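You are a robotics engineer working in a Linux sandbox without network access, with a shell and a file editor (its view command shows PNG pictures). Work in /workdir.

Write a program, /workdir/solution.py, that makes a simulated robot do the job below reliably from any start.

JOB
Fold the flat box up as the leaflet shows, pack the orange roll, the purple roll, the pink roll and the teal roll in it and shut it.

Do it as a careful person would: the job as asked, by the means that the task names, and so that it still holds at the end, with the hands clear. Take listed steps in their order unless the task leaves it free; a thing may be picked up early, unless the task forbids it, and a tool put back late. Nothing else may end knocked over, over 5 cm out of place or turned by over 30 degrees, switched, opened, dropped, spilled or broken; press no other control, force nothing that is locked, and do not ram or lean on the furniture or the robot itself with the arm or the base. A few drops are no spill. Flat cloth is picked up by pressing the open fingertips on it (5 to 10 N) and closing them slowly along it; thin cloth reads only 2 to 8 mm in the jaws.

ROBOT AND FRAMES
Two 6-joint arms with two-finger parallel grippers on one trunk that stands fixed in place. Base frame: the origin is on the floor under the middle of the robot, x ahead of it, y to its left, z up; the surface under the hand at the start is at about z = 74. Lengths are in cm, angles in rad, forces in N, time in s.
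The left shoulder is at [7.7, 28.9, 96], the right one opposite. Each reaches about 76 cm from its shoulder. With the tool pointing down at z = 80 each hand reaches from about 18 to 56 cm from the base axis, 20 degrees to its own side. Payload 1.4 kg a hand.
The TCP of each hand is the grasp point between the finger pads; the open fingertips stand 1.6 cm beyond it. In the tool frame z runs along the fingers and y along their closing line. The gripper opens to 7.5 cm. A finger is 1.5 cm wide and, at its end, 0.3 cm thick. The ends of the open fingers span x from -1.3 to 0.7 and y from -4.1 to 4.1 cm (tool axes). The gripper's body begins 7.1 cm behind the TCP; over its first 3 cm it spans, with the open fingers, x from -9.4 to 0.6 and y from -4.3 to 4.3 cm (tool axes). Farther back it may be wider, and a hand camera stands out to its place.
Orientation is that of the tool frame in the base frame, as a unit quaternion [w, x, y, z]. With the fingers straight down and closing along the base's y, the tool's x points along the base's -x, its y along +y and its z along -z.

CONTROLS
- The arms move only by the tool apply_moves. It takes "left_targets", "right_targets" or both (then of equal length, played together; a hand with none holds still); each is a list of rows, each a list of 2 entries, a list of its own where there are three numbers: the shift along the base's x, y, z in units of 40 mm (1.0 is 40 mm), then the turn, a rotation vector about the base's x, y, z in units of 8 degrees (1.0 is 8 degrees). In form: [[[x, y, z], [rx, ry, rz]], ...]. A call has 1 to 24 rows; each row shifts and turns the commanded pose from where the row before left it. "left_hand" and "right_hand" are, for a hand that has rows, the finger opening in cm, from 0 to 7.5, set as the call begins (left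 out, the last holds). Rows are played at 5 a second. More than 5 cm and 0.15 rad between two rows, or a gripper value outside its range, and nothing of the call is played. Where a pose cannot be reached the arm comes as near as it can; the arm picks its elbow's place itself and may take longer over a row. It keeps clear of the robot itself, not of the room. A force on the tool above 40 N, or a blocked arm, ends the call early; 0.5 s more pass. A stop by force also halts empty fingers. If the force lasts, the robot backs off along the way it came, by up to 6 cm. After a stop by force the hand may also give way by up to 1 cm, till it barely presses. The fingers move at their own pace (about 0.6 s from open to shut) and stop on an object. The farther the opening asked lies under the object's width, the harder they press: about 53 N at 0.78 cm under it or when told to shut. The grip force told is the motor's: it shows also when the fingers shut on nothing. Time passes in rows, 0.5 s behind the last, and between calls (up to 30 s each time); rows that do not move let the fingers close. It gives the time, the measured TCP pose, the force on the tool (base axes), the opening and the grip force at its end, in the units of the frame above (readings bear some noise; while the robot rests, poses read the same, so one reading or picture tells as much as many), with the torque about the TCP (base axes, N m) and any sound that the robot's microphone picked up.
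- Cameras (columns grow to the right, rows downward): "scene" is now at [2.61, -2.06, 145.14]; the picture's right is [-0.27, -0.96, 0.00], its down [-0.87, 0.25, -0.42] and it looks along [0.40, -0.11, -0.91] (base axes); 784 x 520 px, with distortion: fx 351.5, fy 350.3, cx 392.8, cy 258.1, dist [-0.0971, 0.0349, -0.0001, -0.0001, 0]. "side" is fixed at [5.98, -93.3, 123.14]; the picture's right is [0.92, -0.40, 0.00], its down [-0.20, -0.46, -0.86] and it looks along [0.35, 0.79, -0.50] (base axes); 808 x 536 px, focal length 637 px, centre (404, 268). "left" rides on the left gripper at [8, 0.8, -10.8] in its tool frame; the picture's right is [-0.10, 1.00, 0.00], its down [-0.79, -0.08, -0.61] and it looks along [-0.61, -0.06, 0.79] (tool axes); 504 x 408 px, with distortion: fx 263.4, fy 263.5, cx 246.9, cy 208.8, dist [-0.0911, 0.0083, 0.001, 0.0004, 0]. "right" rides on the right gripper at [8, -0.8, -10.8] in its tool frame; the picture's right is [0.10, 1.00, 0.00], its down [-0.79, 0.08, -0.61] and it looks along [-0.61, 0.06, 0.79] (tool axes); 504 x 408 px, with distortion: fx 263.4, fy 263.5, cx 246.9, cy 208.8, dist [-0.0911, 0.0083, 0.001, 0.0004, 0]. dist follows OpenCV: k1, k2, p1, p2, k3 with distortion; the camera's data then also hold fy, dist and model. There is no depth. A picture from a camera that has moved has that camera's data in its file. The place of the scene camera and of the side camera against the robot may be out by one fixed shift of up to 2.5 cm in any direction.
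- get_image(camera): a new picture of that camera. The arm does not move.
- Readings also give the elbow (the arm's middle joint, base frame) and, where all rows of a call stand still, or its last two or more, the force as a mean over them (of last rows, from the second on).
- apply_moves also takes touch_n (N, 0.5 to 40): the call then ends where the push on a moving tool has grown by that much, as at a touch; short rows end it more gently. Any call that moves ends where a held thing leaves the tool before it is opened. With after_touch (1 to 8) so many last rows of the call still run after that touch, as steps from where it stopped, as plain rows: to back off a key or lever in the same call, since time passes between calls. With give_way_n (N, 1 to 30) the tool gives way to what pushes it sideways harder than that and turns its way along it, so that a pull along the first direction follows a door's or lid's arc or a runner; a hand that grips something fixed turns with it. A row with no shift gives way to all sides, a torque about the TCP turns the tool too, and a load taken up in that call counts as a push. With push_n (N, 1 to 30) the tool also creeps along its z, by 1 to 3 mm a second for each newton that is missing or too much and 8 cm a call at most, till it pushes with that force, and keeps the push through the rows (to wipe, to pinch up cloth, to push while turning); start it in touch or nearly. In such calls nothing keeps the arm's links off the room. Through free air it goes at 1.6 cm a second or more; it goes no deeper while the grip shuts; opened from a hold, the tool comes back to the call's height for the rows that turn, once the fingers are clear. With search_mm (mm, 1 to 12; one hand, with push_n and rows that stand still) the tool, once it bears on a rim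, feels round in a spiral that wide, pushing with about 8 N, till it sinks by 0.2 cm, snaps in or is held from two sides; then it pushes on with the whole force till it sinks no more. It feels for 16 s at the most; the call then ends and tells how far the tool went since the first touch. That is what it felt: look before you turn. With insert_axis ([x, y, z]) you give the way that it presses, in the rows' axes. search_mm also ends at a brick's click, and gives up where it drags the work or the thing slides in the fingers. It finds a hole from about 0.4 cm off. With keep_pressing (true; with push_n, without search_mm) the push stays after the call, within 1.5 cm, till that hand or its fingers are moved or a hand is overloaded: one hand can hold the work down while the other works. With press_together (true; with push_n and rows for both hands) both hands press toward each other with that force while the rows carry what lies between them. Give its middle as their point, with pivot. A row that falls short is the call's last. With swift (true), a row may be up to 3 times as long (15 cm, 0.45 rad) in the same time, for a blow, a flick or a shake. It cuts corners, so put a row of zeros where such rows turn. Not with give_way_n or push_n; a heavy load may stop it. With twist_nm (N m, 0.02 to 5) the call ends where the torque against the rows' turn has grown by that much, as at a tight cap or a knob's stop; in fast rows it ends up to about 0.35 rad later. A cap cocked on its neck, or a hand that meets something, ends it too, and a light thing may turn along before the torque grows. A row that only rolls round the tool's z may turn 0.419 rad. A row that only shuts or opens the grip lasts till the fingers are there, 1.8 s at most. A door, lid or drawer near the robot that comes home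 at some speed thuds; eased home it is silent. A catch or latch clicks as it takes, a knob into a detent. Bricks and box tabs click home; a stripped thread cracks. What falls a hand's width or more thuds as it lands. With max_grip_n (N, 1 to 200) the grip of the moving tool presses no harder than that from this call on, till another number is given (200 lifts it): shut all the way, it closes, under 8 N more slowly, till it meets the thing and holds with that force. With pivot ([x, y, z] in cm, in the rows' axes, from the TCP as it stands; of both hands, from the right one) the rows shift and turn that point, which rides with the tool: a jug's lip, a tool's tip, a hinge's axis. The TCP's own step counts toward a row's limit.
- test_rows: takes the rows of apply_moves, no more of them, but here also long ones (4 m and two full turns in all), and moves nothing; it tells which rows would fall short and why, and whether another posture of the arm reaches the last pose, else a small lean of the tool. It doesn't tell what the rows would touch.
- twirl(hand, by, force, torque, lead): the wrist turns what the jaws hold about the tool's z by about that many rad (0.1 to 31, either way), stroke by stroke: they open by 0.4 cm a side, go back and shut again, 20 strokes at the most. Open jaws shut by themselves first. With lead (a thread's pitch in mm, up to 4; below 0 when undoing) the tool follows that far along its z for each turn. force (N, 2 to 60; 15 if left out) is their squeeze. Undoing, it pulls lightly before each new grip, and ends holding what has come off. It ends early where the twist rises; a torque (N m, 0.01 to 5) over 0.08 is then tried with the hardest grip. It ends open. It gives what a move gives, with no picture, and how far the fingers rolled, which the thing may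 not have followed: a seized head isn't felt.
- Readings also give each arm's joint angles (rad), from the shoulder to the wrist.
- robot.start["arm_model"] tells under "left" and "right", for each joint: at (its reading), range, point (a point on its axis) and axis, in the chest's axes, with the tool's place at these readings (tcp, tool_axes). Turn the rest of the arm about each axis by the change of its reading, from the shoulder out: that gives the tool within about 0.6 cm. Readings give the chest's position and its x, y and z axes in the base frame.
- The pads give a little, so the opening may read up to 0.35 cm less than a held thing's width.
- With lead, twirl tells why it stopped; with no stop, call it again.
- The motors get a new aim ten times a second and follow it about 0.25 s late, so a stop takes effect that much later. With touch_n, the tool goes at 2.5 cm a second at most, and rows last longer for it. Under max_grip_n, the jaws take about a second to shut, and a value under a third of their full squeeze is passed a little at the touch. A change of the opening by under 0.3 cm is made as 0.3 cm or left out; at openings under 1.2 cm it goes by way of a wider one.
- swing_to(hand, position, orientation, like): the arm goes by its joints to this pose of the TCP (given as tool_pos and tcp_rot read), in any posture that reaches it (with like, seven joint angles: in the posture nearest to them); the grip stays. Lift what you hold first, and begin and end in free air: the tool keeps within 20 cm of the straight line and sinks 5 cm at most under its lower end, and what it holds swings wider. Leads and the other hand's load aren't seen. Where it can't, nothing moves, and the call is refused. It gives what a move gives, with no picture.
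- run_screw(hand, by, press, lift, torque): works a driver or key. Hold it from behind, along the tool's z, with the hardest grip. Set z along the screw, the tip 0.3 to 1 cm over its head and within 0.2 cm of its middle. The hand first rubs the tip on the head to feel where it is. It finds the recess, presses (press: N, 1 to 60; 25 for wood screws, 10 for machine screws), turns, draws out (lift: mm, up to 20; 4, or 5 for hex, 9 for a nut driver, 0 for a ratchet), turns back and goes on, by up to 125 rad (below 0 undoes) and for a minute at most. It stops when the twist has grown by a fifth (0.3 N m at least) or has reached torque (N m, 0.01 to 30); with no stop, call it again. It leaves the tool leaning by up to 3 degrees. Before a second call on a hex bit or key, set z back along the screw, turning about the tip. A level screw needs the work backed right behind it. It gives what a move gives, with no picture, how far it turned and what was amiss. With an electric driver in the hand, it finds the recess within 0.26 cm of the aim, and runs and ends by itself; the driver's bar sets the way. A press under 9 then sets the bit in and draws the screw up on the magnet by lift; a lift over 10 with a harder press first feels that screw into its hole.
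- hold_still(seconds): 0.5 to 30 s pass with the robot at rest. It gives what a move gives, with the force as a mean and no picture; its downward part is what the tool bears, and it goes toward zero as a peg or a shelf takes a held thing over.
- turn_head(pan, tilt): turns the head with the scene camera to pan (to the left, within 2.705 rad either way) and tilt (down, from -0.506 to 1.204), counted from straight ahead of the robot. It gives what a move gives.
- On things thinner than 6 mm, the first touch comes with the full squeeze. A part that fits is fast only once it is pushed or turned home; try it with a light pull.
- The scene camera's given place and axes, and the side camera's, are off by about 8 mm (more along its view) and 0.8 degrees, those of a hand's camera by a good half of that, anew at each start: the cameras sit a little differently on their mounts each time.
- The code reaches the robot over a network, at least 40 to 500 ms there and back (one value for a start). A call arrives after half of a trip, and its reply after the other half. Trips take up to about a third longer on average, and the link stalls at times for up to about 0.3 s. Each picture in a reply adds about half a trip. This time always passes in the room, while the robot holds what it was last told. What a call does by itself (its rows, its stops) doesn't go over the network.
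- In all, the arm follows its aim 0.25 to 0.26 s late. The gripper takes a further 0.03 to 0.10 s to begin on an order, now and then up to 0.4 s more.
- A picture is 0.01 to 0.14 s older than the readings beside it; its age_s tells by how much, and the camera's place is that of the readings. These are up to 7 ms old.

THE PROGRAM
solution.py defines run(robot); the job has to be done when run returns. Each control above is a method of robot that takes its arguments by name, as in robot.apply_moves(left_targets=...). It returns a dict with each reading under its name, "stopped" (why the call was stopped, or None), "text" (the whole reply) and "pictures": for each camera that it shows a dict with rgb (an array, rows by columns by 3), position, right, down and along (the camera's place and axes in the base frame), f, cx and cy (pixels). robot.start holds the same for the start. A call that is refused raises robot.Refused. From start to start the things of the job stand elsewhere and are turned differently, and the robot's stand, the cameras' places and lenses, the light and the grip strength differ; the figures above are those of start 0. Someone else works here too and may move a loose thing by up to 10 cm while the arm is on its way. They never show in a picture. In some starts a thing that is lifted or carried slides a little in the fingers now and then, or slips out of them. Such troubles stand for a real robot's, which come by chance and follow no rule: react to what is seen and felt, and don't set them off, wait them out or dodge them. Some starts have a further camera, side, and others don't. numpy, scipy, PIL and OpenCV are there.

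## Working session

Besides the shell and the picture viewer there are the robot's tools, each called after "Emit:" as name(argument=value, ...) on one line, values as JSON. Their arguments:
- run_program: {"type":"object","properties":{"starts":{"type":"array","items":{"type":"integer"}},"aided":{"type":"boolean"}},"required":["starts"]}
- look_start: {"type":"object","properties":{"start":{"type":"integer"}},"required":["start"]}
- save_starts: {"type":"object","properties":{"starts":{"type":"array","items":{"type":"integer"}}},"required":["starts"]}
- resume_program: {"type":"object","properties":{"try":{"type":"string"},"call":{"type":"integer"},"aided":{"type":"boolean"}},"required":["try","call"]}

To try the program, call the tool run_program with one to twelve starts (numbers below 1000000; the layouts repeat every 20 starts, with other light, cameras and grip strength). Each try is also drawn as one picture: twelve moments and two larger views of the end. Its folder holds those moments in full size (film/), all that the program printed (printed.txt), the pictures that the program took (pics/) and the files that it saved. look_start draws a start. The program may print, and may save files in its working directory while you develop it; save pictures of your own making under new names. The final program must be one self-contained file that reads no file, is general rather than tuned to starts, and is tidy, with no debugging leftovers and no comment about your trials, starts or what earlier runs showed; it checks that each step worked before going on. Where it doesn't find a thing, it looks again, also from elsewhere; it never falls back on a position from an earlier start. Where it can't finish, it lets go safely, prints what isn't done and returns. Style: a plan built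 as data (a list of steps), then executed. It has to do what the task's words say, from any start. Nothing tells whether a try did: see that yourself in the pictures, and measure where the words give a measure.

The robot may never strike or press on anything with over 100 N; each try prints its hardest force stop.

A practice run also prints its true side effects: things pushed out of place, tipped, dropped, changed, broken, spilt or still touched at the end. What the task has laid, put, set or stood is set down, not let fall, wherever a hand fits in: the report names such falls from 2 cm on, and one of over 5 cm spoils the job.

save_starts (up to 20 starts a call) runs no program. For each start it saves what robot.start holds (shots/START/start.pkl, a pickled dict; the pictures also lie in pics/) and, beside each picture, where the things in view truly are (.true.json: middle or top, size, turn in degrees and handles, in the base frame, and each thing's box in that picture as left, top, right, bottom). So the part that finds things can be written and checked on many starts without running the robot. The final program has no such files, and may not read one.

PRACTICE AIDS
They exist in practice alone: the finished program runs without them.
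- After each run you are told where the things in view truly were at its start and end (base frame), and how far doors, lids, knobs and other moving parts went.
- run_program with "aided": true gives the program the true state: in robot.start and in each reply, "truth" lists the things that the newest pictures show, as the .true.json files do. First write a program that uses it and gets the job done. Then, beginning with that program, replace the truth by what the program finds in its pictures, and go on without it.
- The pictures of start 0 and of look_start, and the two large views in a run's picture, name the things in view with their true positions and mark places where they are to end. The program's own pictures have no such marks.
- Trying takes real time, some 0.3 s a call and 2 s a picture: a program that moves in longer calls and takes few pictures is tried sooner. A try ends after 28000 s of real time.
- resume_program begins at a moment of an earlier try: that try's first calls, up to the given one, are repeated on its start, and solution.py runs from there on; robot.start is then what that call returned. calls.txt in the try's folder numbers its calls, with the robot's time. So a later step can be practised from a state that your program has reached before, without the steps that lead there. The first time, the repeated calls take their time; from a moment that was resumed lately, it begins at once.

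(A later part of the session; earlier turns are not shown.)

```bash
cd /workdir && cat src/b_vision.py src/d_fold.py src/e_roll.py
```

```text
# ---------------------------------------------------------------- pictures

def sample(image, pixels):
    """The image's values at pixels, which have two leading axes."""
    pixels = np.asarray(pixels, np.float32)
    return cv2.remap(image, pixels[..., 0], pixels[..., 1], cv2.INTER_LINEAR, borderMode=cv2.BORDER_REPLICATE)


class View:
    """A picture with its camera. Balls stand for the arms in it."""

    def __init__(self, picture):
        self.rgb = np.asarray(picture["rgb"])
        self.eye = np.array(picture["position"], float)
        self.R = Rotation.from_matrix(np.array([picture[k] for k in ("right", "down", "along")]).T).as_matrix()
        self.focal = vec(picture["f"], picture.get("fy", picture["f"]))
        self.centre = vec(picture["cx"], picture["cy"])
        self.lens = np.array(picture.get("dist", [0] * 5), float)
        self.size = np.array(self.rgb.shape[1::-1])
        self.balls = np.zeros((0, 3)), np.zeros(0)
        smooth = cv2.GaussianBlur(self.rgb.astype(np.float32), (0, 0), .7)
        self.brown, self.light = smooth[..., 0] - smooth[..., 2], smooth.mean(-1)

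    def shift(self, change):
        self.eye = self.eye + change[:3]
        self.R = cv2.Rodrigues(np.array(change[3:6]))[0] @ self.R

    def project(self, points):
        q = (points - self.eye) @ self.R
        u = q[..., :2] / np.maximum(q[..., 2:], 1e-3)
        u = u * np.minimum(1, 1.7 / (np.linalg.norm(u, axis=-1, keepdims=True) + 1e-9))
        r = (u * u).sum(-1, keepdims=True)
        k1, k2, p1, p2, k3 = self.lens
        tilt = vec(p2, p1)
        return (u * (1 + r * (k1 + r * (k2 + r * k3)) + 2 * (u @ tilt)[..., None]) + r * tilt) * self.focal + self.centre

    def on_plane(self, pixels, z):
        K = np.array([[self.focal[0], 0, self.centre[0]], [0, self.focal[1], self.centre[1]], [0, 0, 1]])
        u = cv2.undistortPointsIter(np.array(pixels, float).reshape(-1, 1, 2), K, self.lens, None, None, (3, 30, 1e-7))
        rays = np.c_[u[:, 0], np.ones(len(u))] @ self.R.T
        return self.eye + rays * ((z - self.eye[2]) / rays[:, 2:])

    def sees(self, points, border=5):
        """Whether points are in the picture and not behind an arm."""
        pixels = self.project(points)
        rays, centres = unit(points - self.eye), self.balls[0] - self.eye
        along = rays @ centres.T
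        hidden = ((centres ** 2).sum(1) - along ** 2 < self.balls[1] ** 2) & (along > 0)
        hidden &= along - self.balls[1] < np.linalg.norm(points - self.eye, axis=1)[:, None]
        return (pixels > border).all(1) & (pixels < self.size - border - 1).all(1) & ~hidden.any(1)


# The outline of a finger as its camera sees it: x, distance beyond the pad, z (tool axes).
FINGER_BACK = np.array([(.55, .07, 1.56), (.55, .28, 1.56), (.55, .75, -1.1), (.55, 2.34, -4.9)])
FINGER_PAD = np.array([(.3, .07, 1.8), (-.7, .07, 1.73), (-1.4, .07, 1.07), (-4.2, .07, -3.07)])


def mount_shift(view, pose, opening):
    """How far a hand camera sits off its told place (tool axes), found from the fingers' outline."""
    points, tangents = [], []
    for side in (-1, 1):
        for line, way in ((FINGER_BACK, 1), (FINGER_PAD, -1)):
            line = (line + [0, opening / 2, 0]) * [1, side, 1]
            for a, b in zip(line, line[1:]):
                count = int(np.clip(np.linalg.norm(b - a) * 6, 2, 14))
                points += [a + (b - a) * (i + .5) / count for i in range(count)]
                tangents += [unit(b - a) * way * side] * count
    p, R = pose
    points, tangents = np.array(points) @ R.T + p, np.array(tangents) @ R.T
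    normals = unit(view.project(points + .05 * tangents) - view.project(points))[:, ::-1] * [1, -1]
    light = np.log(view.light + 40)
    best = np.zeros(3)
    for step, count, width in ((.17, 10, 3), (.05, 4, 1.5), (.02, 3, 1.2)):
        shifts = best + np.stack(np.meshgrid(*[np.arange(-count, count + 1) * step] * 3), -1).reshape(-1, 3)
        pixels = view.project(points - (shifts @ R.T)[:, None])
        rise = sample(light, pixels + normals * width) - sample(light, pixels - normals * width)
        best = shifts[np.clip(rise, -.2, .4).mean(1).argmax()]
    steps = np.arange(-3, 3.1, .25)
    for _ in range(2):
        pixels = view.project(points - R @ best)
        rise = np.maximum(np.diff(sample(view.light, pixels[:, None] + normals[:, None] * steps[:, None])), 1e-3) ** 2
        offsets = (rise * (steps[1:] - .125)).sum(1) / rise.sum(1)
        J = ((view.project(points - R @ best - .01 * R.T[:, None]) - pixels) * normals).sum(-1).T / .01
        weight = 1 / (1 + (offsets / .7) ** 2)
        best = best + np.linalg.solve((J.T * weight) @ J, (J.T * weight) @ offsets)
    return best


def card_edges(view, box, names=NAMES):
    """Points where the card's brown should end in the picture, the pixel ways out of it, and their panels."""
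    pick = np.isin(EDGE_OWNERS, [NAMES.index(n) for n in names])
    owners = EDGE_OWNERS[pick]
    points = np.einsum("nij,nj->ni", box.turns[owners], EDGE_POINTS[pick]) + box.shifts[owners]
    tangents = np.einsum("nij,nj->ni", box.turns[owners], EDGE_TANGENTS[pick])
    seen = view.sees(points)
    points, tangents, owners = points[seen], tangents[seen], owners[seen]
    depth = np.linalg.norm(points - view.eye, axis=1)
    across = unit(np.cross(tangents, points - view.eye)) * (depth / view.focal[0])[:, None]
    kinds, depths = box.cast(view.eye, unit(np.concatenate([points + k * across for k in (-1.6, -.3, .3, 1.6)]) - view.eye))
    face, depths = (kinds == 2).reshape(4, -1), depths.reshape(4, -1)
    good = (face[0] == face[1]) & (face[2] == face[3]) & (face[1] != face[2]) & (depths[1:3].min(0) > depth - .5)
    across *= np.where(face[0], 1, -1)[:, None]
    along = unit(view.project(points + .05 * tangents) - view.project(points))
    normals = along[:, ::-1] * [1, -1]
    normals *= np.sign(((view.project(points + across) - view.project(points)) * normals).sum(1))[:, None]
    return points[good], normals[good], owners[good]


def brown_drop(view, pixels, normals, width=1.5):
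    """How sharply the brown ends at pixels; about 0.3 at a clear edge."""
    inside, outside = pixels - normals * width, pixels + normals * width
    return (sample(view.brown, inside) - sample(view.brown, outside)) / (sample(view.light, inside) + 15)


def edge_offsets(view, points, normals, reach):
    """How many pixels from each point the brown really ends, and whether it does."""
    steps = np.arange(-reach, reach + .1, .5)
    pixels = view.project(points)[:, None] + normals[:, None] * steps[:, None]
    drop = brown_drop(view, pixels, normals[:, None])
    best = (np.minimum(drop, .25) + .2 * drop - .08 * (steps / reach) ** 2).argmax(1)
    weight = np.exp(-.5 * ((steps - steps[best, None]) / 1.2) ** 2) * np.maximum(drop, 1e-3) ** 3
    return (weight * steps).sum(1) / weight.sum(1), drop[np.arange(len(best)), best] > .07


def edge_score(view, box, names, slack=1.5):
    """Evidence for these panels' being as the box has them: edges found count for it, missing ones against."""
    points, normals, _ = card_edges(view, box, names)
    if not len(points):
        return 0.0
    pixels = view.project(points)[:, None] + normals[:, None] * vec(-slack, 0, slack)[:, None]
    drop = (brown_drop(view, pixels, normals[:, None]) * [.8, 1, .8]).max(1)
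    return float((np.clip(drop, 0, .2) / .2 - .3).sum())


class Fit:
    """A camera's pose against the box, and some creases, fitted to the card's edges.

    prior is the covariance of the camera's shift and turn; creases gives each free crease's spread.
    """

    def __init__(self, view, box, prior, creases, reaches, start=np.zeros(6), names=NAMES):
        self.view = view = copy.copy(view)
        view.shift(start)
        known = np.diag(np.r_[np.zeros(6), [1 / spread ** 2 for spread in creases.values()]])
        known[:6, :6] = np.linalg.inv(prior)
        total, information, self.agree, self.count = np.r_[start, np.zeros(len(creases))], known, 0, 0
        for reach in reaches:
            points, normals, owners = card_edges(view, box, names)
            if len(points) < 8:
                break
            offsets, found = edge_offsets(view, points, normals, reach)
            motions = [-axis + 0 * points for axis in np.eye(3)] + [-np.cross(axis, points - view.eye) for axis in np.eye(3)]
            for name in creases:
                middle, axis = box.crease(name)
                moved = np.isin(owners, [NAMES.index(n) for n in family(name)])
                motions.append(np.cross(axis, points - middle) * moved[:, None] * np.radians(1))
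            J = ((view.project(points + 1e-4 * np.array(motions)) - view.project(points)) * normals).sum(-1).T / 1e-4
            change = np.zeros(len(total))
            for scale in np.geomspace(reach, max(.7, reach / 6), 6):
                weight = found / (1 + ((offsets - J @ change) / scale) ** 2) ** 2 / (2.5 * scale) ** 2
                information = (J.T * weight) @ J + known
                change = np.linalg.solve(information, (J.T * weight) @ offsets - known @ total)
            total += change
            view.shift(change)
            box = box.folded({n: box.angles[n] + d for n, d in zip(creases, change[6:])})
            self.agree, self.count = int((found & (np.abs(offsets - J @ change) < 1.5)).sum()), len(points)
        self.box, self.change, spread = box, total[:6], np.linalg.inv(information)
        self.spread, self.spreads = spread[:6, :6], dict(zip(creases, np.sqrt(np.diag(spread)[6:])))
        self.score = edge_score(view, box, NAMES, 1) - self.change @ known[:6, :6] @ self.change

    @property
    def good(self):
        return self.agree >= max(30, .5 * self.count)


def best_fit(view, box, prior, loose, ranges):
    """The best of several fits. loose gives the spread of creases that are about known, ranges the span of the rest."""
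    pixels = view.focal[0] * np.sqrt(np.trace(prior[:3, :3]) / np.sum((view.eye - box.origin) ** 2) + np.trace(prior[3:, 3:]))
    reaches = [r for r in (40, 30, 20, 14, 9) if r < 2 * pixels] + [6, 4, 3]
    unsure = {n for name in ranges for n in family(name)}
    starts = [np.zeros(6)]
    if pixels > 12:
        starts += list(np.random.default_rng(0).multivariate_normal(np.zeros(6), prior, 5 if pixels < 35 else 14))
    sure = [n for n in NAMES if n not in unsure]
    fits = [Fit(view, box, prior, loose, reaches, start, names) for start in starts for names in ([sure, NAMES] if ranges else [sure])]
    best = max(fits, key=lambda fit: fit.score)
    free = {**loose, **{name: 8.0 for name in ranges}}
    for name in list(ranges) * min(2, len(ranges)):
        seed, angles = best, np.arange(ranges[name][0], ranges[name][1] + 1, 2.0)
        scores = np.array([edge_score(seed.view, seed.box.folded({name: a}), family(name)) for a in angles])
        peaks = [i for i in np.argsort(-scores) if scores[i] >= scores[max(0, i - 3):i + 4].max()]
        fits = [Fit(view, seed.box.folded({name: angles[i]}), prior, free, (6, 4, 3), seed.change) for i in peaks[:4]]
        best = max(fits, key=lambda fit: fit.score)
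    return best


# ---------------------------------------------------------------- placing a hand

def tool(line, roll=0, lean=0, flip=1):
    """Fingers down and closing along the level way line. roll lifts the finger on that side,
    lean swings the fingers to the left of line, and flip = -1 puts the camera on the other side."""
    y = line * flip
    return turn(np.cross(line, UP), roll) @ turn(line, lean) @ np.c_[np.cross(UP, y), y, -UP]


def placed(point, R, tip=(0, 0, TIP)):
    """The pose that brings a point of the tool to a point in the room."""
    return point - R @ np.asarray(tip, float), R


def lifted(pose, by):
    return pose[0] + UP * by, pose[1]


def merit(robot, arm, poses, opening=WIDE, **options):
    """How well the arm takes all these poses: negative if one is out of reach or not clear."""
    q = arm.joints(np.array([p for p, _ in poses]), np.array([R for _, R in poses]))
    margin = arm.margin(q).min()
    if margin < 0 or np.abs(np.diff(q[:, 5])).max(initial=0) > 2.5:
        return margin - 9
    return min(margin * 10 - .4, robot.clearance(arm, q, opening, **{'touching': NAMES, **options}).min())


def choose(options, rate, what):
    """The option with the highest rating, which has to be positive."""
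    options = list(options)
    ratings = [rate(option) for option in options]
    if max(ratings) <= 0:
        raise Failed(f"no way to {what}")
    return options[int(np.argmax(ratings))]


# ---------------------------------------------------------------- folding a panel off the table

CREASE_YIELD = 1.25      # N cm for each cm of crease
CREASE_LENGTH = {name: 3.5 if "ear" in name else 15 if "wing" in name else 14.4 if name == "flap" else 16 for name in NAMES}
WIDTH = {"far side": 3.92, "near side": 3.92, "front wall": 3.89, "wall top": .68, "inner wall": 3.71,
         "back wall": 3.92, "lid": 16.27, "flap": 3.1}


def springs_back_to(angle):
    return np.maximum(.6 * (angle - 13), 0)


def crease_torque(name, angle, rest):
    return CREASE_YIELD * CREASE_LENGTH[name] * np.clip((angle - rest) / (15 + rest / 1.5), -1, 1)


class Section:
    """A hand in a cut across a chain of panels. Points are (out, up) from the first crease, which lies on the table."""

    def __init__(self, robot, arm, chain, along, lean, flip):
        self.robot, self.arm, self.chain = robot, arm, chain
        self.along, self.lean, self.flip = along, lean, flip
        self.widths = np.array([WIDTH[name] for name in chain])
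        self.aim()

    def aim(self):
        middle, self.axis = self.robot.box.crease(self.chain[0])
        self.axis = unit(self.axis * [1, 1, 0])
        self.middle, self.out = middle + self.axis * self.along, np.cross(UP, self.axis)
        self.rests = np.array([self.robot.box.angles[name] for name in self.chain])

    def point(self, out, up):
        return self.middle + self.out * out + UP * up

    def pose(self, point, roll, side=0, back=0):
        """The hand with its fingertips' line through point, which lies side cm outward of the jaws' middle."""
        R = tool(self.out, roll, self.lean, self.flip)
        corner = .55 * np.sign(self.lean * self.flip)
        return placed(self.point(*(point + back * vec(-sin(roll), cos(roll)))), R, (corner, self.flip * side, TIP))

    def load(self, pose, point, force, twist=0):
        """A force (out, up) at a point, and a torque that folds."""
        return wrench(self.out * force[0] + UP * force[1], self.point(*point) - pose[0]) + np.r_[0, 0, 0, self.axis * twist]

    def bent(self, total):
        """The creases' angles where they share alike in raising the last panel to this angle."""
        return self.rests + (total - self.rests.sum()) / len(self.chain)

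    def corners(self, angles):
        slopes = np.cumsum(angles)
        return np.cumsum(np.c_[np.r_[0, self.widths * cos(slopes)], np.r_[0, self.widths * sin(slopes)]], 0)

    def edge(self, angles):
        """The lower rim of the last panel's edge."""
        return self.corners(angles)[-1] + HALF * vec(sin(sum(angles)), -cos(sum(angles)))

    def bending(self, pose, angles, press):
        """The load that bends the first crease: a torque while pressing it down or, with no press, a pull at the edge."""
        torque, edge = crease_torque(self.chain[0], angles[0], self.rests[0]), self.edge(angles)
        if press:
            return self.load(pose, (0, 0), (0, -press), torque)
        return self.load(pose, edge, vec(-edge[1], edge[0]) * torque / (edge @ edge))

    def edge_grip(self, inset, roll, depth):
        """With the thumb inset from the crease and the edge depth up the other pad: angle, opening and thumb's place."""
        thumb = vec(-inset, HALF + .28 * sin(max(roll, 0)))
        totals = np.arange(0, 120, 1.)
        out, up = (np.array([self.edge(self.bent(total)) for total in totals]) - thumb).T
        i = np.abs(up * cos(roll) - out * sin(roll) - depth).argmin()
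        return totals[i], out[i] * cos(roll) + up[i] * sin(roll), thumb

    def pinch(self, angles, roll, depth, back=0):
        """With the edge depth up the outer pad and the inner fingertip on the panel: the pose and the opening."""
        slant = min(sum(angles) - roll, 90)
        opening = (depth * cos(slant) + 2 * HALF) / sin(slant)
        return self.pose(self.edge(angles), roll, opening / 2, back - depth), opening

    def room(self, poses, opening, press=5, also=()):
        """For each pose how well the arm takes it; negative if it does not."""
        q = self.arm.joints(np.array([p for p, _ in poses]), np.array([R for _, R in poses]))
        touching = [PANELS[self.chain[0]][0]] + family(self.chain[0]) + list(also)
        return np.minimum(self.arm.margin(q) * 10 - .5, self.robot.clearance(self.arm, q, opening, None, touching, False, press) - .3)


def sections(robot, chain, alongs=(0, -1.5, 1.5, -3, 3), leans=(0, -10, 10, -20, 20, -30, 30)):
    return [Section(robot, arm, chain, along, lean, flip)
            for arm in robot.arms.values() for along in alongs for lean in leans for flip in (1, -1)]


def crack(robot, chain):
    """Lift a panel off the table: one finger presses behind its crease while the other squeezes its edge upward."""
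    press, squeeze, inward = 24, 10, 2
    rolls = np.arange(-4, 39, 6.)
    model = sections(robot, chain, (0,), (0,))[0]
    out, up = model.edge(model.rests)
    inset, depth, width = 6.6 - out, np.clip(up, 0, 1.5), model.widths.sum()
    grips = {roll: model.edge_grip(inset, roll, depth) for roll in rolls}

    def pose(cut, roll, back=0):
        return cut.pose(grips[roll][2], roll, -grips[roll][1] / 2, back)

    def rate(cut):
        rooms = np.minimum.accumulate(cut.room([pose(cut, rolls[0], 7)] + [pose(cut, roll) for roll in rolls], WIDE, press))[1:]
        cut.rolls, room = rolls[rooms > 0], rooms[-3]
        return room if room < 0 else min(room, 1.5) + len(cut.rolls) / 2 - abs(cut.lean) / 45 - abs(cut.along) / 20

    cut = choose(sections(robot, chain), rate, f"lift the {chain[-1]}")
    arm, rolls, roll = cut.arm, cut.rolls, rolls[0]
    _, opening, thumb = grips[roll]
    note("crack", chain, arm.name, cut.along, cut.lean, cut.flip, rolls[-1])
    robot.make_way(arm, [pose(cut, roll, 7), pose(cut, rolls[-1])])
    robot.travel(arm, pose(cut, roll, 7), WIDE)
    robot.look(arm.name)
    cut.aim()
    robot.move(arm, cut.pose(thumb, roll, -opening / 2 - .15, 1.2), step=1, wait=1)
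    robot.settle(arm, .25)
    cut.middle += UP * robot.land(arm, cut.pose(thumb, roll, -opening / 2 - .15))
    down = pose(cut, roll)
    robot.move(arm, down, load=cut.load(down, thumb, (0, -2)), grip=opening - .1, squeeze=20, wait=3)
    for share in (.5, 1):
        robot.move(arm, load=cut.load(down, thumb, (0, -press * share)), wait=3)
    robot.move(arm, load=cut.load(down, thumb, (-inward, -press)), grip=opening - 1.5, squeeze=squeeze, wait=3)
    reached = 0
    for roll in rolls[1:]:
        total, opening, thumb = grips[roll] = cut.edge_grip(inset, roll, depth)
        lift = crease_torque(chain[0], cut.bent(total)[0], cut.rests[0]) / width + 1
        twist = opening * (lift - squeeze * sin(total - roll)) / cos(total - roll)
        before = arm.opening
        robot.move(arm, pose(cut, roll), swing=3.1, load=cut.load(pose(cut, roll), thumb, (-inward, -press), twist),
                   grip=0, squeeze=squeeze, wait=1)
        inset -= (opening - arm.opening) / cos(roll)
        if arm.opening < before - 1 or inset < .2:
            break
        reached = total
    roll = max(rolls[1], roll - 14)
    _, _, thumb = grips[roll] = cut.edge_grip(max(inset, .2), roll, depth)
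    back = pose(cut, roll)
    robot.move(arm, back, swing=7, load=cut.load(back, thumb, (0, -.7 * press)), grip=arm.opening + .5, wait=1)
    robot.move(arm, load=cut.load(back, thumb, (0, -1)), grip=min(WIDE, arm.opening + 1), wait=3)
    robot.move(arm, pose(cut, roll, 4), step=1.2)
    robot.box = robot.box.folded(dict(zip(chain, np.maximum(cut.rests, springs_back_to(cut.bent(min(reached, 45)))))))
    return cut


def take_edge(robot, cut, roll, depth, closed, press):
    """Straddle a raised edge and shut the jaws on it, while the panel rises to the angles closed."""
    arm = cut.arm
    robot.travel(arm, cut.pinch(cut.rests, roll, depth, depth + 5)[0], 6)
    robot.look(arm.name)
    cut.aim()
    pose, opening = cut.pinch(cut.rests, roll, depth)
    robot.move(arm, cut.pinch(cut.rests, roll, depth, depth + 1)[0], step=1, grip=opening + 1.2, wait=1)
    robot.settle(arm, .25)
    if cut.edge(cut.rests)[1] - depth * cos(roll) < .4:
        cut.middle += UP * robot.land(arm, pose)
    else:
        robot.move(arm, pose, step=.4, wait=2)
    for share in (1 / 3, 2 / 3, 1):
        cut.middle += UP * .1
        angles = cut.rests + (closed - cut.rests) * share
        pose, opening = cut.pinch(angles, roll, depth)
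        robot.move(arm, pose, load=cut.bending(pose, angles, press), grip=opening * (opening > 1.2), squeeze=200, step=.6, wait=2)


def steer(robot, cut, start, end, depth, press, wait=0):
    """Bend a pinched panel's chain from one set of angles to another."""
    count = max(1, int(np.ceil(max(np.abs(np.cumsum(end - start)).max() / 20, np.linalg.norm(cut.edge(end) - cut.edge(start)) / 5))))
    for i in range(count):
        stages = [start + (end - start) * (i + share) / count for share in (.25, .5, .75, 1)]
        poses = [cut.pinch(angles, sum(angles) - 90, depth)[0] for angles in stages]
        robot.move(cut.arm, *poses, swing=9, step=3, load=cut.bending(poses[-1], stages[-1], press), wait=wait * (i == count - 1))
        cut.rests = np.maximum(cut.rests, springs_back_to(stages[-1]))


def curl(robot, chain, most=165):
    """Pinch a raised panel and turn it over, so that it springs back to a steep angle."""
    press, rolls = 5, np.arange(-25, most - 89, 5.)

    def depth_at(cut, roll):
        return min(2.2, (cut.edge(cut.rests)[1] + HALF) / cos(roll), (cut.widths[-1] - .6) * sin(cut.rests.sum() - roll))

    def rate(cut):
        turning = cut.room([cut.pinch(cut.bent(90 + roll), roll, 2)[0] for roll in rolls], 1)
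        entering = cut.room([cut.pinch(cut.rests, roll, depth_at(cut, roll), back)[0] for roll in rolls[:6] for back in (0, 6)], 6)
        starts = np.flatnonzero(np.minimum(turning[:6], entering.reshape(-1, 2).min(1)) > 0)
        if not len(starts):
            return -1
        first = starts[np.abs(rolls[starts] - np.clip(cut.rests.sum() - 40, -25, 0)).argmin()]
        cut.rolls = rolls[first], rolls[first + np.argmax(np.r_[turning[first:], -1] < 0) - 1]
        return cut.rolls[1] - .4 * max(cut.rolls[0] - cut.rests.sum() + 40, 0) - abs(cut.lean) / 6 - abs(cut.along) / 3

    cut = choose(sections(robot, chain), rate, f"turn the {chain[-1]} over")
    arm, (first, last) = cut.arm, cut.rolls
    depth = depth_at(cut, first)
    note("curl", chain, arm.name, cut.along, cut.lean, cut.flip, cut.rolls, round(depth, 1))
    closed, over = cut.bent(90 + first), cut.bent(90 + last)
    robot.make_way(arm, [cut.pinch(cut.bent(90 + roll), roll, depth, back)[0] for roll in (first, last / 2, last) for back in (0, 7)])
    take_edge(robot, cut, first, depth, closed, press)
    steer(robot, cut, closed, over, depth, press, wait=2)
    eased = cut.bent(max(cut.rests.sum(), 90 + first))
    steer(robot, cut, over, eased, depth, 1, wait=1)
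    robot.move(arm, grip=3, wait=3)
    robot.move(arm, cut.pinch(eased, sum(eased) - 90, depth, depth + 4)[0], step=1.2, grip=4)
    robot.box = robot.box.folded(dict(zip(chain, cut.rests)))
    return cut
```

```bash
cd /workdir && cat src/f_twist.py src/g_front.py devbot.py common.py e23.py l.sh mock.py
```

```text
# ---------------------------------------------------------------- folding a raised panel, with the other hand holding the box

def joints_of(arm, poses):
    return arm.joints(np.array([p for p, _ in poses]), np.array([R for _, R in poses]))


def pinched(box, name, point, way, flip, back=0):
    """The hand with its fingertips round a point of a panel, pointing along way (both as on the flat blank)."""
    R = box.turns[NAMES.index(name)] @ np.c_[np.cross(UP * flip, way), UP * flip, way]
    return placed(box.on(name, point), R, (0, 0, TIP + back))


def brace_pose(robot, arm, spots, partner, press=5):
    """A pose that presses the shut fingers on one of these spots, clear of the partner's joints; None if there is none."""
    if robot.bracing is arm and robot.clearance(arm, arm.goal, 0, touching=NAMES, other=partner) > 0:
        return arm.pose(arm.goal)
    slants = [(roll, lean) for roll in (0, 15, -15, 30, -30, 45, -45) for lean in (0, 20, -20, -40)]
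    options = [(placed(robot.box.at((*spot, 2 * HALF)), tool(turn(UP, heading) @ X, *slant)), np.hypot(*slant))
               for spot in spots for heading in range(0, 360, 30) for slant in slants]
    q = np.array([joints_of(arm, [lifted(pose, by) for pose, _ in options]) for by in (0, 5)])
    ratings = np.minimum(arm.margin(q).min(0) * 10 - .6, 2)
    flat = [name for name, R in zip(NAMES, robot.box.turns) if R[2, 2] > cos(15)]
    for i in np.flatnonzero(ratings > 0):
        ratings[i] = min(ratings[i], robot.clearance(arm, q[:, i], 0, None, flat, partner, press).min())
    ratings += (ratings > 0) * (1 - np.array([slant for _, slant in options]) / 50)
    return options[ratings.argmax()][0] if ratings.max() > 0 else None


def brace(robot, arm, pose, press=5):
    """Hold the box down with one hand."""
    if pose is None:
        raise Failed("no way to hold the box")
    if robot.bracing is arm and np.allclose(pose[0], arm.pose(arm.goal)[0]):
        return
    let_go(robot)
    note("brace", arm.name, ((pose[0] + TIP * pose[1][:, 2] - robot.box.origin) @ robot.box.R).round(1), (pose[1][:, 2] @ robot.box.R).round(1))
    robot.make_way(arm, [pose, lifted(pose, 6)])
    robot.travel(arm, lifted(pose, 5), 0)
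    pose = lifted(pose, robot.land(arm, pose))
    for more in (0, 3, 6, 9):
        robot.move(arm, pose, load=wrench(-UP * (press + more), TIP * pose[1][:, 2]), wait=3)
        if arm.felt[2] > .75 * press:
            break
    robot.bracing = arm


def let_go(robot):
    arm, robot.bracing = robot.bracing, None
    if arm:
        robot.move(arm, wait=2)
        robot.move(arm, lifted(arm.pose(arm.goal), 5), step=1.2)


def twist(robot, name, grips, held, most, spots):
    """Pinch a panel at one of the grips (point, way, flip, cost) and turn it over its crease.

    held gives the angles at which the creases that carry the panel are kept meanwhile.
    """
    rest = robot.box.angles[name]
    angles = np.arange(most, rest - 1, -7.5)[::-1]
    boxes = [robot.box.folded({**held, name: angle}) for angle in angles]

    def astride(box, grip, R, back):
        return placed(box.on(name, grip[0]), R, (0, 0, TIP + back))

    def span(arm, grip):
        poses = [pinched(box, name, *grip[:3]) for box in boxes]
        q = joints_of(arm, poses + [astride(robot.box, grip, R, 6) for _, R in poses[:5]])
        room = np.minimum(arm.margin(q) * 10 - .6, robot.clearance(arm, q, 3, None, [name, *held], False) - .5)
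        for first in np.flatnonzero(np.minimum(room[:5], room[len(poses):]) > 0)[:1]:
            end = first + np.argmax(np.r_[room[first:len(poses)], -1] < 0)
            if angles[end - 1] > 13 + rest / .6 + 15:
                rating = angles[end - 1] - 2 * first - 5 * grip[3] - 8 * (robot.bracing is arm)
                yield rating, arm, grip, angles[first:end], poses[first:end]

    options = [option for arm in robot.arms.values() for grip in grips for option in span(arm, grip)]
    for _, arm, grip, angles, poses in sorted(options, key=lambda option: -option[0])[:8]:
        above = astride(robot.box, grip, poses[0][1], 6)
        hold = brace_pose(robot, robot.other(arm), spots, joints_of(arm, [above, lifted(poses[-1], 5)] + poses[::4]))
        if hold is not None:
            break
    else:
        raise Failed(f"no way to turn the {name}")
    note("twist", name, arm.name, *grip, angles[[0, -1]])
    brace(robot, robot.other(arm), hold)
    robot.travel(arm, above, 5.5)
    robot.look(arm.name)
    box = robot.box
    poses = [pinched(box.folded({**held, name: angle}), name, *grip[:3]) for angle in angles]
    robot.move(arm, astride(box, grip, poses[0][1], 3), step=1, wait=1)
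    robot.settle(arm, .3)
    robot.move(arm, astride(box, grip, poses[0][1], 0), step=.7, wait=1)
    robot.move(arm, poses[0], step=.5, grip=0, squeeze=200, wait=4)
    axis = box.folded(held).crease(name)[1]
    done = 1
    while done < len(poses) and arm.felt[3:] @ -axis < crease_torque(name, 90, 0) + 20:
        stop = min(done + (5 if angles[done] < 80 else 1), len(poses))
        robot.move(arm, *poses[done:stop], swing=8, load=np.r_[0, 0, 0, axis * crease_torque(name, angles[stop - 1], rest)], wait=1)
        done = stop
    robot.box = box.folded({name: max(rest, springs_back_to(angles[done - 1]))})
    back = [pose for pose, angle in zip(poses[:done], angles) if angle >= robot.box.angles[name]][::-1]
    robot.move(arm, *back, astride(robot.box, grip, back[-1][1], 0), swing=8, wait=1)
    robot.move(arm, grip=3, wait=3)
    robot.move(arm, astride(robot.box, grip, back[-1][1], 3.5), step=1.2)


def fold_ear(robot, name):
    side, end = np.sign(PANELS[name][1])
    grips = []
    for slant in (0, -15, 15, -25):
        way = vec(-side * cos(slant), end * sin(slant), 0)
        for flip in (1, -1):
            roomy = np.cross(UP * flip, way)[1] * end < 0
            if slant <= 15 * roomy:
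                grips.append((vec(side * (10.2 if roomy else 10.5), end * (10.7 if roomy else 11.4), 0), way, flip, abs(slant) / 10 if roomy else 3.5 + slant / 15))
    twist(robot, name, grips, {PANELS[name][0]: 90}, 150, [(-6 * side, 15.5), (0, 15.5), (-6 * side, 11), (-5 * side, -5), (-5 * side, -18)])


FRONT = ["front wall", "wall top", "inner wall"]

# The three creases' angles while the front wall is raised by its edge, and then while it is rolled over.
RAISING = np.array([(5, 18, 42), (25, 10, 30), (50, 6, 16), (72, 3, 8), (90, 0, 3)], float)
ROLLING = np.array([(70, 10, 20), (85, 20, 22), (85, 35, 30), (78, 45, 42), (76, 50, 58), (76, 52, 74), (78, 56, 86), (84, 66, 92),
                    (90, 90, 90)], float)


def hold_base(robot, cut, poses):
    holder = robot.other(cut.arm)
    spots = [(x, y) for y in (-2, -4, -6) for x in (0, -4, 4)]
    for spot in spots:
        hold = brace_pose(robot, holder, [spot], joints_of(cut.arm, poses), 12)
        if hold is not None:
            break
    brace(robot, holder, hold, 12)


def raise_front(robot):
    """Pinch the lifted edge and swing the front wall up against the ears."""
    first = RAISING[0].sum() - 90

    def depth(cut):
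        return min(2.2, (cut.edge(cut.rests)[1] + HALF) / cos(first), (cut.widths[-1] - .6) * sin(cut.rests.sum() - first))

    def poses(cut):
        return ([cut.pinch(cut.rests, first, depth(cut), back)[0] for back in (6, 0)]
                + [cut.pinch(angles, angles.sum() - 90, depth(cut))[0] for angles in RAISING])

    def rate(cut):
        room = cut.room(poses(cut), 4).min()
        return room if room < 0 else min(room, 1) + 3 * (cut.arm.name == "left") + 2 - abs(cut.lean) / 20 - abs(cut.along) / 10

    cut = choose(sections(robot, FRONT), rate, "raise the front wall")
    arm, deep = cut.arm, depth(cut)
    note("raise", arm.name, cut.along, cut.lean, cut.flip, round(deep, 1))
    hold_base(robot, cut, poses(cut))
    take_edge(robot, cut, first, deep, RAISING[0], 0)
    for start, end in zip(RAISING, RAISING[1:]):
        steer(robot, cut, start, end, deep, 0, wait=1)
    eased = vec(55, *cut.rests[1:])
    steer(robot, cut, RAISING[-1], eased, deep, 0, wait=1)
    robot.move(arm, grip=3, wait=3)
    robot.move(arm, cut.pinch(eased, eased.sum() - 90, deep, deep + 3)[0], step=1.2)
    robot.box = robot.box.folded(dict(zip(FRONT, cut.rests)))


def roll_front(robot):
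    """Push the inner wall over with one finger, catch the front wall with the other, and squeeze the tabs home."""

    def fingertip(cut, angles):
        total = sum(angles)
        return cut.corners(angles)[2] + 2.5 * vec(cos(total), sin(total)) + 2 * HALF * vec(sin(total), -cos(total))

    def opening(cut, angles):
        return 4.5 if sum(angles) < 200 else .5 - fingertip(cut, angles)[0]

    def pose(cut, point, opening):
        return cut.pose(point, 0, -opening / 2 - .14)

    def push(cut, angles):
        """The force at the fingertip that holds the front wall up and the inner wall over."""
        slope = min(sum(angles) + 15, 185)
        way, k = vec(-sin(slope), cos(slope)), 0 if angles[0] < 80 else 2
        lever = fingertip(cut, angles) - cut.corners(angles)[k]
        return way * crease_torque(FRONT[k], angles[k], cut.rests[k]) / (lever[0] * way[1] - lever[1] * way[0])

    def stages(cut):
        return np.maximum(ROLLING, np.minimum(cut.rests + 5, 90))

    def poses(cut):
        outside = vec(max(cut.corners(cut.rests)[:, 0]) + 1.6, fingertip(cut, cut.rests)[1])
        return ([pose(cut, outside + vec(0, up), 4.5) for up in (5, 0)]
                + [pose(cut, fingertip(cut, angles), opening(cut, angles)) for angles in stages(cut)])

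    def rate(cut):
        room = cut.room(poses(cut), 4.5, 8, NAMES).min()
        return room if room < 0 else min(room, 1) + 3 * (cut.arm.name == "left") + 2 - abs(cut.lean) / 20 - abs(cut.along) / 10

    cut = choose(sections(robot, FRONT), rate, "roll the front wall")
    arm = cut.arm
    note("roll", arm.name, cut.along, cut.lean, cut.flip)
    hold_base(robot, cut, poses(cut)[::2])
    robot.travel(arm, poses(cut)[0], 4.5)
    robot.move(arm, poses(cut)[1], step=1, wait=1)
    robot.settle(arm, .3)
    for angles, goal in zip(stages(cut), poses(cut)[2:]):
        caged = angles.sum() > 220
        load = cut.load(goal, (0, 0), (0, -4), 20) if caged else cut.load(goal, fingertip(cut, angles), push(cut, angles))
        note(angles)
        robot.move(arm, goal, step=.5, grip=opening(cut, angles), squeeze=200, load=load, wait=2)
        if 140 < angles.sum() < 230:
            robot.settle(arm, .4, 3, .06)
    robot.move(arm, grip=0, load=arm.load, wait=5)
    robot.api.get_image(camera=arm.name)
    robot.move(arm, wait=3)
    robot.move(arm, grip=3, wait=3)
    robot.move(arm, lifted(goal, 8), step=1.2)
    robot.box = robot.box.folded(dict.fromkeys(FRONT + ["far side", "near side", "far front ear", "near front ear"], 90))

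# ======== dev harness
import pickle,glob,sys,traceback
np.set_printoptions(precision=2,suppress=True,linewidth=200)
TRUE={'left side':'far side','right side':'near side','left front ear':'far front ear','right front ear':'near front ear','left back ear':'far back ear','right back ear':'near back ear','left lid wing':'far wing','right lid wing':'near wing','lid flap':'flap'}
class Api:
    def __init__(s,r): s.r=r; s.start=r.start; s.T={}; s.n=0; s.t=r.start['time_s']; s.see(r.start); s.ex=None; s.keys=set()
    def see(s,o):
        s.fresh=set()
        for t in o.get('truth') or []:
            n=t['name'].replace('flat box ',''); n=TRUE.get(n,n); s.T[n]=t; s.fresh.add(n)
    def __getattr__(s,name):
        def f(**k):
            s.k=k; o=getattr(s.r,name)(**k); s.n+=1; s.see(o); s.t=o.get('time_s',s.t); s.o=o
            if o.get('stopped'): print('STOP',s.n,o['stopped'][:110])
            ex=[l for l in o['text'].split('\n') if l.split(':')[0] not in o and l.strip()] if name=='apply_moves' else s.ex
            if ex and ex!=s.ex: print('TEXT',s.n,[l[:200] for l in ex[:3]])
            s.ex=ex
            for key in o:
                if key not in s.start and key not in('stopped','text','truth') and 'stop' not in key and 'mean' not in key and 'allow' not in key and (key not in s.keys or 'reach' in key): s.keys.add(key); print('KEY',s.n,key,str(o[key])[:200])
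            if o.get('sound'): print('SOUND',s.n,o['sound'])
            return o
        return f
HIST={}
def save(r,tag=''):
    st=dict(arms={h:{k:v for k,v in a.__dict__.items()} for h,a in r.arms.items()},box=r.box and (r.box.place,r.box.angles),rest={k:v for k,v in r.__dict__.items() if k not in('api','arms','box','seen','bracing')},bracing=r.bracing and r.bracing.name,n=r.api.n,T=r.api.T)
    HIST[r.api.t]=pickle.dumps(st); pickle.dump(HIST,open('state.pkl','wb'))
    if tag: print(f'== {tag}: call {r.api.n}')
def boot(robot):
    if robot.start['time_s']==0: r=Robot(Api(robot))
    else:
        r=Robot.__new__(Robot); r.api=Api(robot); r.arms={h:Arm.__new__(Arm) for h in HANDS}
        H=pickle.load(open(glob.glob(f'/workdir/runs/{RESUME}*/state.pkl')[0],'rb')); HIST.update({t:v for t,v in H.items() if t<=robot.start['time_s']+.7})
        st=pickle.loads(HIST[max(HIST)]); assert abs(max(HIST)-robot.start['time_s'])<1.5,(max(HIST),robot.start['time_s'])
        for h,a in st['arms'].items(): r.arms[h].__dict__.update({'unsure':False,**a})
        r.box=st['box'] and Box(*st['box']); r.__dict__.update(st['rest']); r.bracing=r.arms.get(st.get('bracing')); r.api.n=st['n']; r.api.T={**st['T'],**r.api.T}
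    globals()["CUR"]=r; return r
def truebox(r):
    T=r.api.T; b=T['flat box']
    return Box([*b['centre'][:2],(b['yaw']+360)%360-180],{n:T[n]['now'] if n in T else 0. for n in NAMES[1:]})
def say(r,tag,arm=None,parts=(),extra=''):
    T=r.api.T; out=f'{r.api.n} {tag}:'
    if arm:
        p,R=arm.now; g=arm.pose(arm.goal)
        out+=f' dp{((p-g[0])@r.box.R).round(1)} dr{(np.degrees(rotation_vector(R@g[1].T))@r.box.R).round(0)} F{(arm.felt[:3]@r.box.R).round(0)} o{arm.opening:.2f} g{arm.squeeze:.0f}'
    out+=' | '+' '.join(f"{n}={T[n]['now']:.0f}{'' if n in r.api.fresh else '*'}/{r.box.angles[n]:.0f}" for n in parts if n in T)
    if 'flat box' in T: b=truebox(r); out+=f" B{b.place[:2]}{b.place[2]:.0f}/{r.box.place.round(1)}"
    print(out,extra)
_bf=best_fit
def best_fit(view,box,prior,loose,ranges):
    if not globals().get('MOCK') and 'flat box' in CUR.api.T:
        d={k:v for k,v in view.__dict__.items() if k not in('brown','light')}
        pickle.dump((d,box.place,box.angles,prior,loose,ranges,truebox(CUR).angles,CUR.api.fresh),open(f'look_{CUR.api.n:03d}.pkl','wb'))
    return _bf(view,box,prior,loose,ranges)
SHORT={'far side':'fs','near side':'ns','far front ear':'ffe','near front ear':'nfe','far back ear':'fbe','near back ear':'nbe','front wall':'fw','wall top':'wt','inner wall':'iw','back wall':'bw','lid':'lid','far wing':'fwg','near wing':'nwg','flap':'flap'}
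_take=Robot.take; LAST={}
def V(v,d=1): return ','.join(f'{x:.{d}f}'.replace('-0.0','0.0') if d else str(int(round(x))) for x in v)
def take(r,reply):
    _take(r,reply); api=r.api; fr=[f for f in traceback.extract_stack()[:-1] if f.name not in('play','move','<module>')][-1]
    out=f'{api.n} {fr.name}:{fr.lineno}'; B=r.box.R if r.box else np.eye(3)
    for h,a in r.arms.items():
        if h+'_targets' in api.k or api.k.get('hand')==h:
            p,R=a.now; g=a.pose(a.goal)
            out+=f' {h[0].upper()}{len(api.k.get(h+"_targets",[]))} e{V((p+TIP*R[:,2]-g[0]-TIP*g[1][:,2])@B)} r{V(np.degrees(rotation_vector(R@g[1].T))@B,0)} F{V(a.felt[:3]@B,0)} T{V(a.felt[3:]@B,0)} o{a.opening:.1f}g{a.squeeze:.0f}'
    ch=[n for n in SHORT if n in api.T and abs(api.T[n]['now']-LAST.get(n,0))>.9]; LAST.update({n:api.T[n]['now'] for n in ch})
    out+=' | '+' '.join(f'{SHORT[n]}{LAST[n]:.0f}' for n in ch)
    if 'flat box' in api.T:
        b=truebox(r).place
        if np.abs((b-LAST.get('b',0))*[1,1,.3]).max()>.25: out+=' B'+V(b); LAST['b']=b
    open('log.txt','a').write(out+'\n'); return reply
Robot.take=take
def note(*a): print(*a); print('#',*a,file=open('log.txt','a'))
def snap(r,fit,name=None):
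    view,box=fit.view,fit.box
    s=1.3; im=cv2.resize(view.rgb[:,:,::-1],None,fx=s,fy=s); P,N,O=card_edges(view,box)
    if len(P):
        off,ok=edge_offsets(view,P,N,3)
        for u,o,k in zip(view.project(P),off,ok): cv2.circle(im,tuple(int(v) for v in (u+.5)*s),1,(0,255,0) if k and abs(o)<1.5 else (0,0,255),-1)
    cv2.imwrite(f'fit_{r.api.n:03d}{name or ""}.png',im)
def calibrate(r,arm,spots):
    for (x,y,z),head,roll,lean in spots:
        opts=[placed(r.box.at((x+dx,y+dy,z)),tool(turn(UP,head+dh)@Y,roll,lean+dl)) for dx in (0,-4,4) for dy in (0,5) for dh in (0,-25,25) for dl in (0,-15,-30,-45,15)]
        ok=[o for o in opts if merit(r,arm,[o])>1]
        r.travel(arm,ok[0],WIDE); f=r.look(arm.name,slid=0); snap(r,f)
        note('cal',arm.name,f'{np.degrees(arm.offset).round(1)} {f.change[:3]} {np.degrees(f.change[3:]).round(1)} {f.agree}/{f.count}')
def drag(r,arm,goal):
    a=r.box; b=Box(goal,a.angles); R=tool(Y)
    def P(box,h,z): return placed(box.at((0,0,z)),turn(UP,box.place[2]+h)@R)
    h=choose((0,30,-30,60,-60,90,-90),lambda h:merit(r,arm,[P(a,h,4),P(a,h,.3),P(b,h,.3)]),'drag')
    r.travel(arm,P(a,h,3),WIDE); r.move(arm,P(a,h,.3),step=.5,load=wrench(-UP*5),wait=2)
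    way=unit(b.origin-a.origin)
    r.move(arm,P(b,h,.3),step=.5,swing=2,load=wrench(-UP*5+way*2),wait=2)
    r.move(arm,load=wrench(-UP*2),wait=2); r.move(arm,P(b,h,9),step=1); r.box=b; r.look(arm.name,slid=1.5)
def sync(r,tag=''):
    "take the truth for the box"
    if globals().get('MOCK'): save(r,tag); return
    r.api.hold_still(seconds=.5) if 0 else None
    t=truebox(r); d=t.place-r.box.place
    note(tag,' '.join(f'{SHORT[n]}{t.angles[n]:.0f}/{r.box.angles[n]:.0f}' for n in SHORT if t.angles[n]>1 or r.box.angles[n]>1),'slid',d.round(1))
    r.box=t if np.hypot(*d[:2])>3.5 else r.box.folded(t.angles); save(r,tag)
def begin(robot):
    r=boot(robot); R=r.arms['right']; L=r.arms['left']
    if not r.box:
        r.box=truebox(r); r.doubt[:3,:3]=np.diag(vec(1,1,2)**2)
        r.leaflet=vec(r.api.T['label roll tray']['centre'][0]+17,0,74),vec(-.866,0,.5)
        r.low_things=[(vec(*t['centre']),3.5,76.8) for n,t in r.api.T.items() if n.endswith(' roll')]
        r.park(R)
        calibrate(r,L,[((0,6,14),-50,0,-15),((0,8,9),0,-20,0),((0,8,9),-110,15,-20)]); r.park(L)
        calibrate(r,R,[((2,0,16),0,0,0),((0,-4,8),90,15,0),((-2,-8,8),-60,-20,0),((0,-18,9),0,15,-20)])
        drag(r,R,(36,-16,-10)); save(r,'dragged')
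    return r,R,L
RESUME="051"
def run(robot):
    r,R,L=begin(robot)
    for name in ('far back ear','near back ear','near front ear','far front ear'):
        if r.box.angles[name]<50: fold_ear(r,name); sync(r,'ear')
    let_go(r); save(r,'ears')
    for k in range(3):
        if sum(r.box.angles[n] for n in FRONT)>7.5: break
        crack(r,FRONT[1:]); sync(r,'crack')
        if globals().get('MOCK'): r.box=r.box.folded({'wall top':4,'inner wall':7})
    if r.box.angles['front wall']<30: raise_front(r); sync(r,'raised')
    if r.box.angles['front wall']>30: roll_front(r); sync(r,'rolled')
#!/bin/bash
# print the newest run's call log: l.sh [from call] [to call] [run]
d=$(ls -d runs/${3:-*}* | tail -1); awk -v a=${1:-0} -v b=${2:-99999} '$1=="#"{if(n>=a-1&&n<=b)print;next}{n=$1} n>=a&&n<=b' $d/log.txt | cut -c1-${W:-190}
"""Dry run without physics: renders the box that the program believes in. usage: mock.py start | mock.py run call"""
import sys,pickle,json,glob,os,copy,numpy as np,cv2
from scipy.spatial.transform import Rotation as Rt
G={'__name__':'sol'}; exec(compile(open('/workdir/solution.py').read(),'solution.py','exec'),G)
def frames():
    import types
    f=sys._getframe()
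    while f: yield types.SimpleNamespace(name=f.f_code.co_name,f_locals=f.f_locals); f=f.f_back
class Mock:
    Refused=Exception
    def __init__(s,i):
        s.start=st=pickle.load(open(f'/workdir/shots/{i}/start.pkl','rb')); T={}
        for f in glob.glob(f'/workdir/shots/{i}/pics/*.true.json'):
            for t in json.load(open(f))['things']: T[t['name']]=t
        st['truth']=list(T.values()); s.o={k:copy.deepcopy(v) for k,v in st.items() if k not in('pictures','truth','arm_model')}; s.o['text']=''
        s.P={h:(np.array(st[h+'_tool_pos']),Rt.from_quat(np.roll(st[h+'_tcp_rot'],-1)).as_matrix()) for h in('left','right')}
    def reply(s):
        r=G.get('CUR')
        for h,a in r.arms.items():
            p,R=a.pose(a.aim); s.P[h]=p,R; s.o[h+'_tool_pos']=list(p); s.o[h+'_tcp_rot']=list(np.roll(Rt.from_matrix(R).as_quat(),1)); s.o[h+'_force']=[0,0,8 if any(f.name=='land' and f.f_locals.get('height',1)<.1 for f in frames()) else 0]; s.o[h+'_torque']=[0,0,0]
        s.o['time_s']+=1; s.o['stopped']=None; return dict(s.o)
    def apply_moves(s,**k):
        for h in s.P:
            if h+'_hand' in k: assert h+'_targets' in k; s.o[h+'_opening']=k[h+'_hand']
            assert len(k.get(h+'_targets',[]))<=24 and np.isfinite(np.array(k.get(h+'_targets',[0]))).all()
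        if os.environ.get('OFF'):
            for h,a in G['CUR'].arms.items():
                if h+'_targets' in k:
                    p,R=a.pose(a.aim); o=a.told[0]-p; l=getattr(s,h,o*0); setattr(s,h,o)
                    if np.linalg.norm(o)>3: print(G['CUR'].api.n+1,len(k[h+'_targets']),o.round(1),'%.1f d%.1f rot%.0f'%(np.linalg.norm(o),np.linalg.norm(o-l),np.degrees(np.linalg.norm(G['rotation_vector'](a.told[1]@R.T)))))
        return s.reply()
    def swing_to(s,**k): return s.reply()
    def hold_still(s,**k): return s.reply()
    def get_image(s,camera):
        r=G['CUR']; pic=dict(s.start['pictures'][camera])
        if camera in s.P:
            a=r.arms[camera]; p,R=a.pose(a.aim); C=R@a.camera[1]; pic.update(position=p+R@a.camera[0],right=C[:,0],down=C[:,1],along=C[:,2])
            if len(a.mounts)<5: a.mounts=[np.zeros(3)]*5
        v=G['View'](pic); W,H=v.size
        if camera in s.P: p,R=a.pose(a.aim+a.offset); v.eye,v.R=p+R@(a.camera[0]+np.median(a.mounts,0)),R@a.camera[1]
        im=np.full((H*2,W*2,3),120,'u1'); b=r.box; Q=[]
        for n,pn in G['PANELS'].items():
            o=np.array(pn[3]); o=np.concatenate([np.linspace(x,y,8)[:-1] for x,y in zip(o,np.roll(o,-1,0))]); F=[b.on(n,np.c_[o,o[:,0]*0+z]) for z in(.15,-.15)]
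            F.sort(key=lambda f:-np.linalg.norm(f.mean(0)-v.eye)); Q.append((n!='base',abs(b.angles.get(n,0))>5,-np.linalg.norm(F[0].mean(0)-v.eye),F))
        px=lambda P:np.int32(v.project(P)*2+1)
        for q in sorted(Q,key=lambda q:q[:3]):
            cv2.fillPoly(im,[px(q[3][0])],(50,45,40) if q[1] else (170,135,95)); cv2.fillPoly(im,[px(q[3][1])],(170,135,95))
            if not q[0]:
                for sl in G['SLOTS']: cv2.fillPoly(im,[px(b.on('base',np.c_[sl,[.15]*4]))],(60,60,60))
        pic['rgb']=cv2.resize(im,(int(W),int(H)),interpolation=cv2.INTER_AREA); return dict(pictures={camera:pic},text='',time_s=s.o['time_s'])
os.makedirs('/tmp/mock',exist_ok=True); os.chdir('/tmp/mock'); G['MOCK']=True
m=Mock(int(sys.argv[1]))
if len(sys.argv)>2:
    H=pickle.load(open(glob.glob(f'/workdir/runs/{G["RESUME"]}*/state.pkl')[0],'rb')); t=[t for t,v in H.items() if pickle.loads(v)['n']==int(sys.argv[2])][0]
    m.start['time_s']=m.o['time_s']=t; m.start['truth']=[]
G['run'](m)
```

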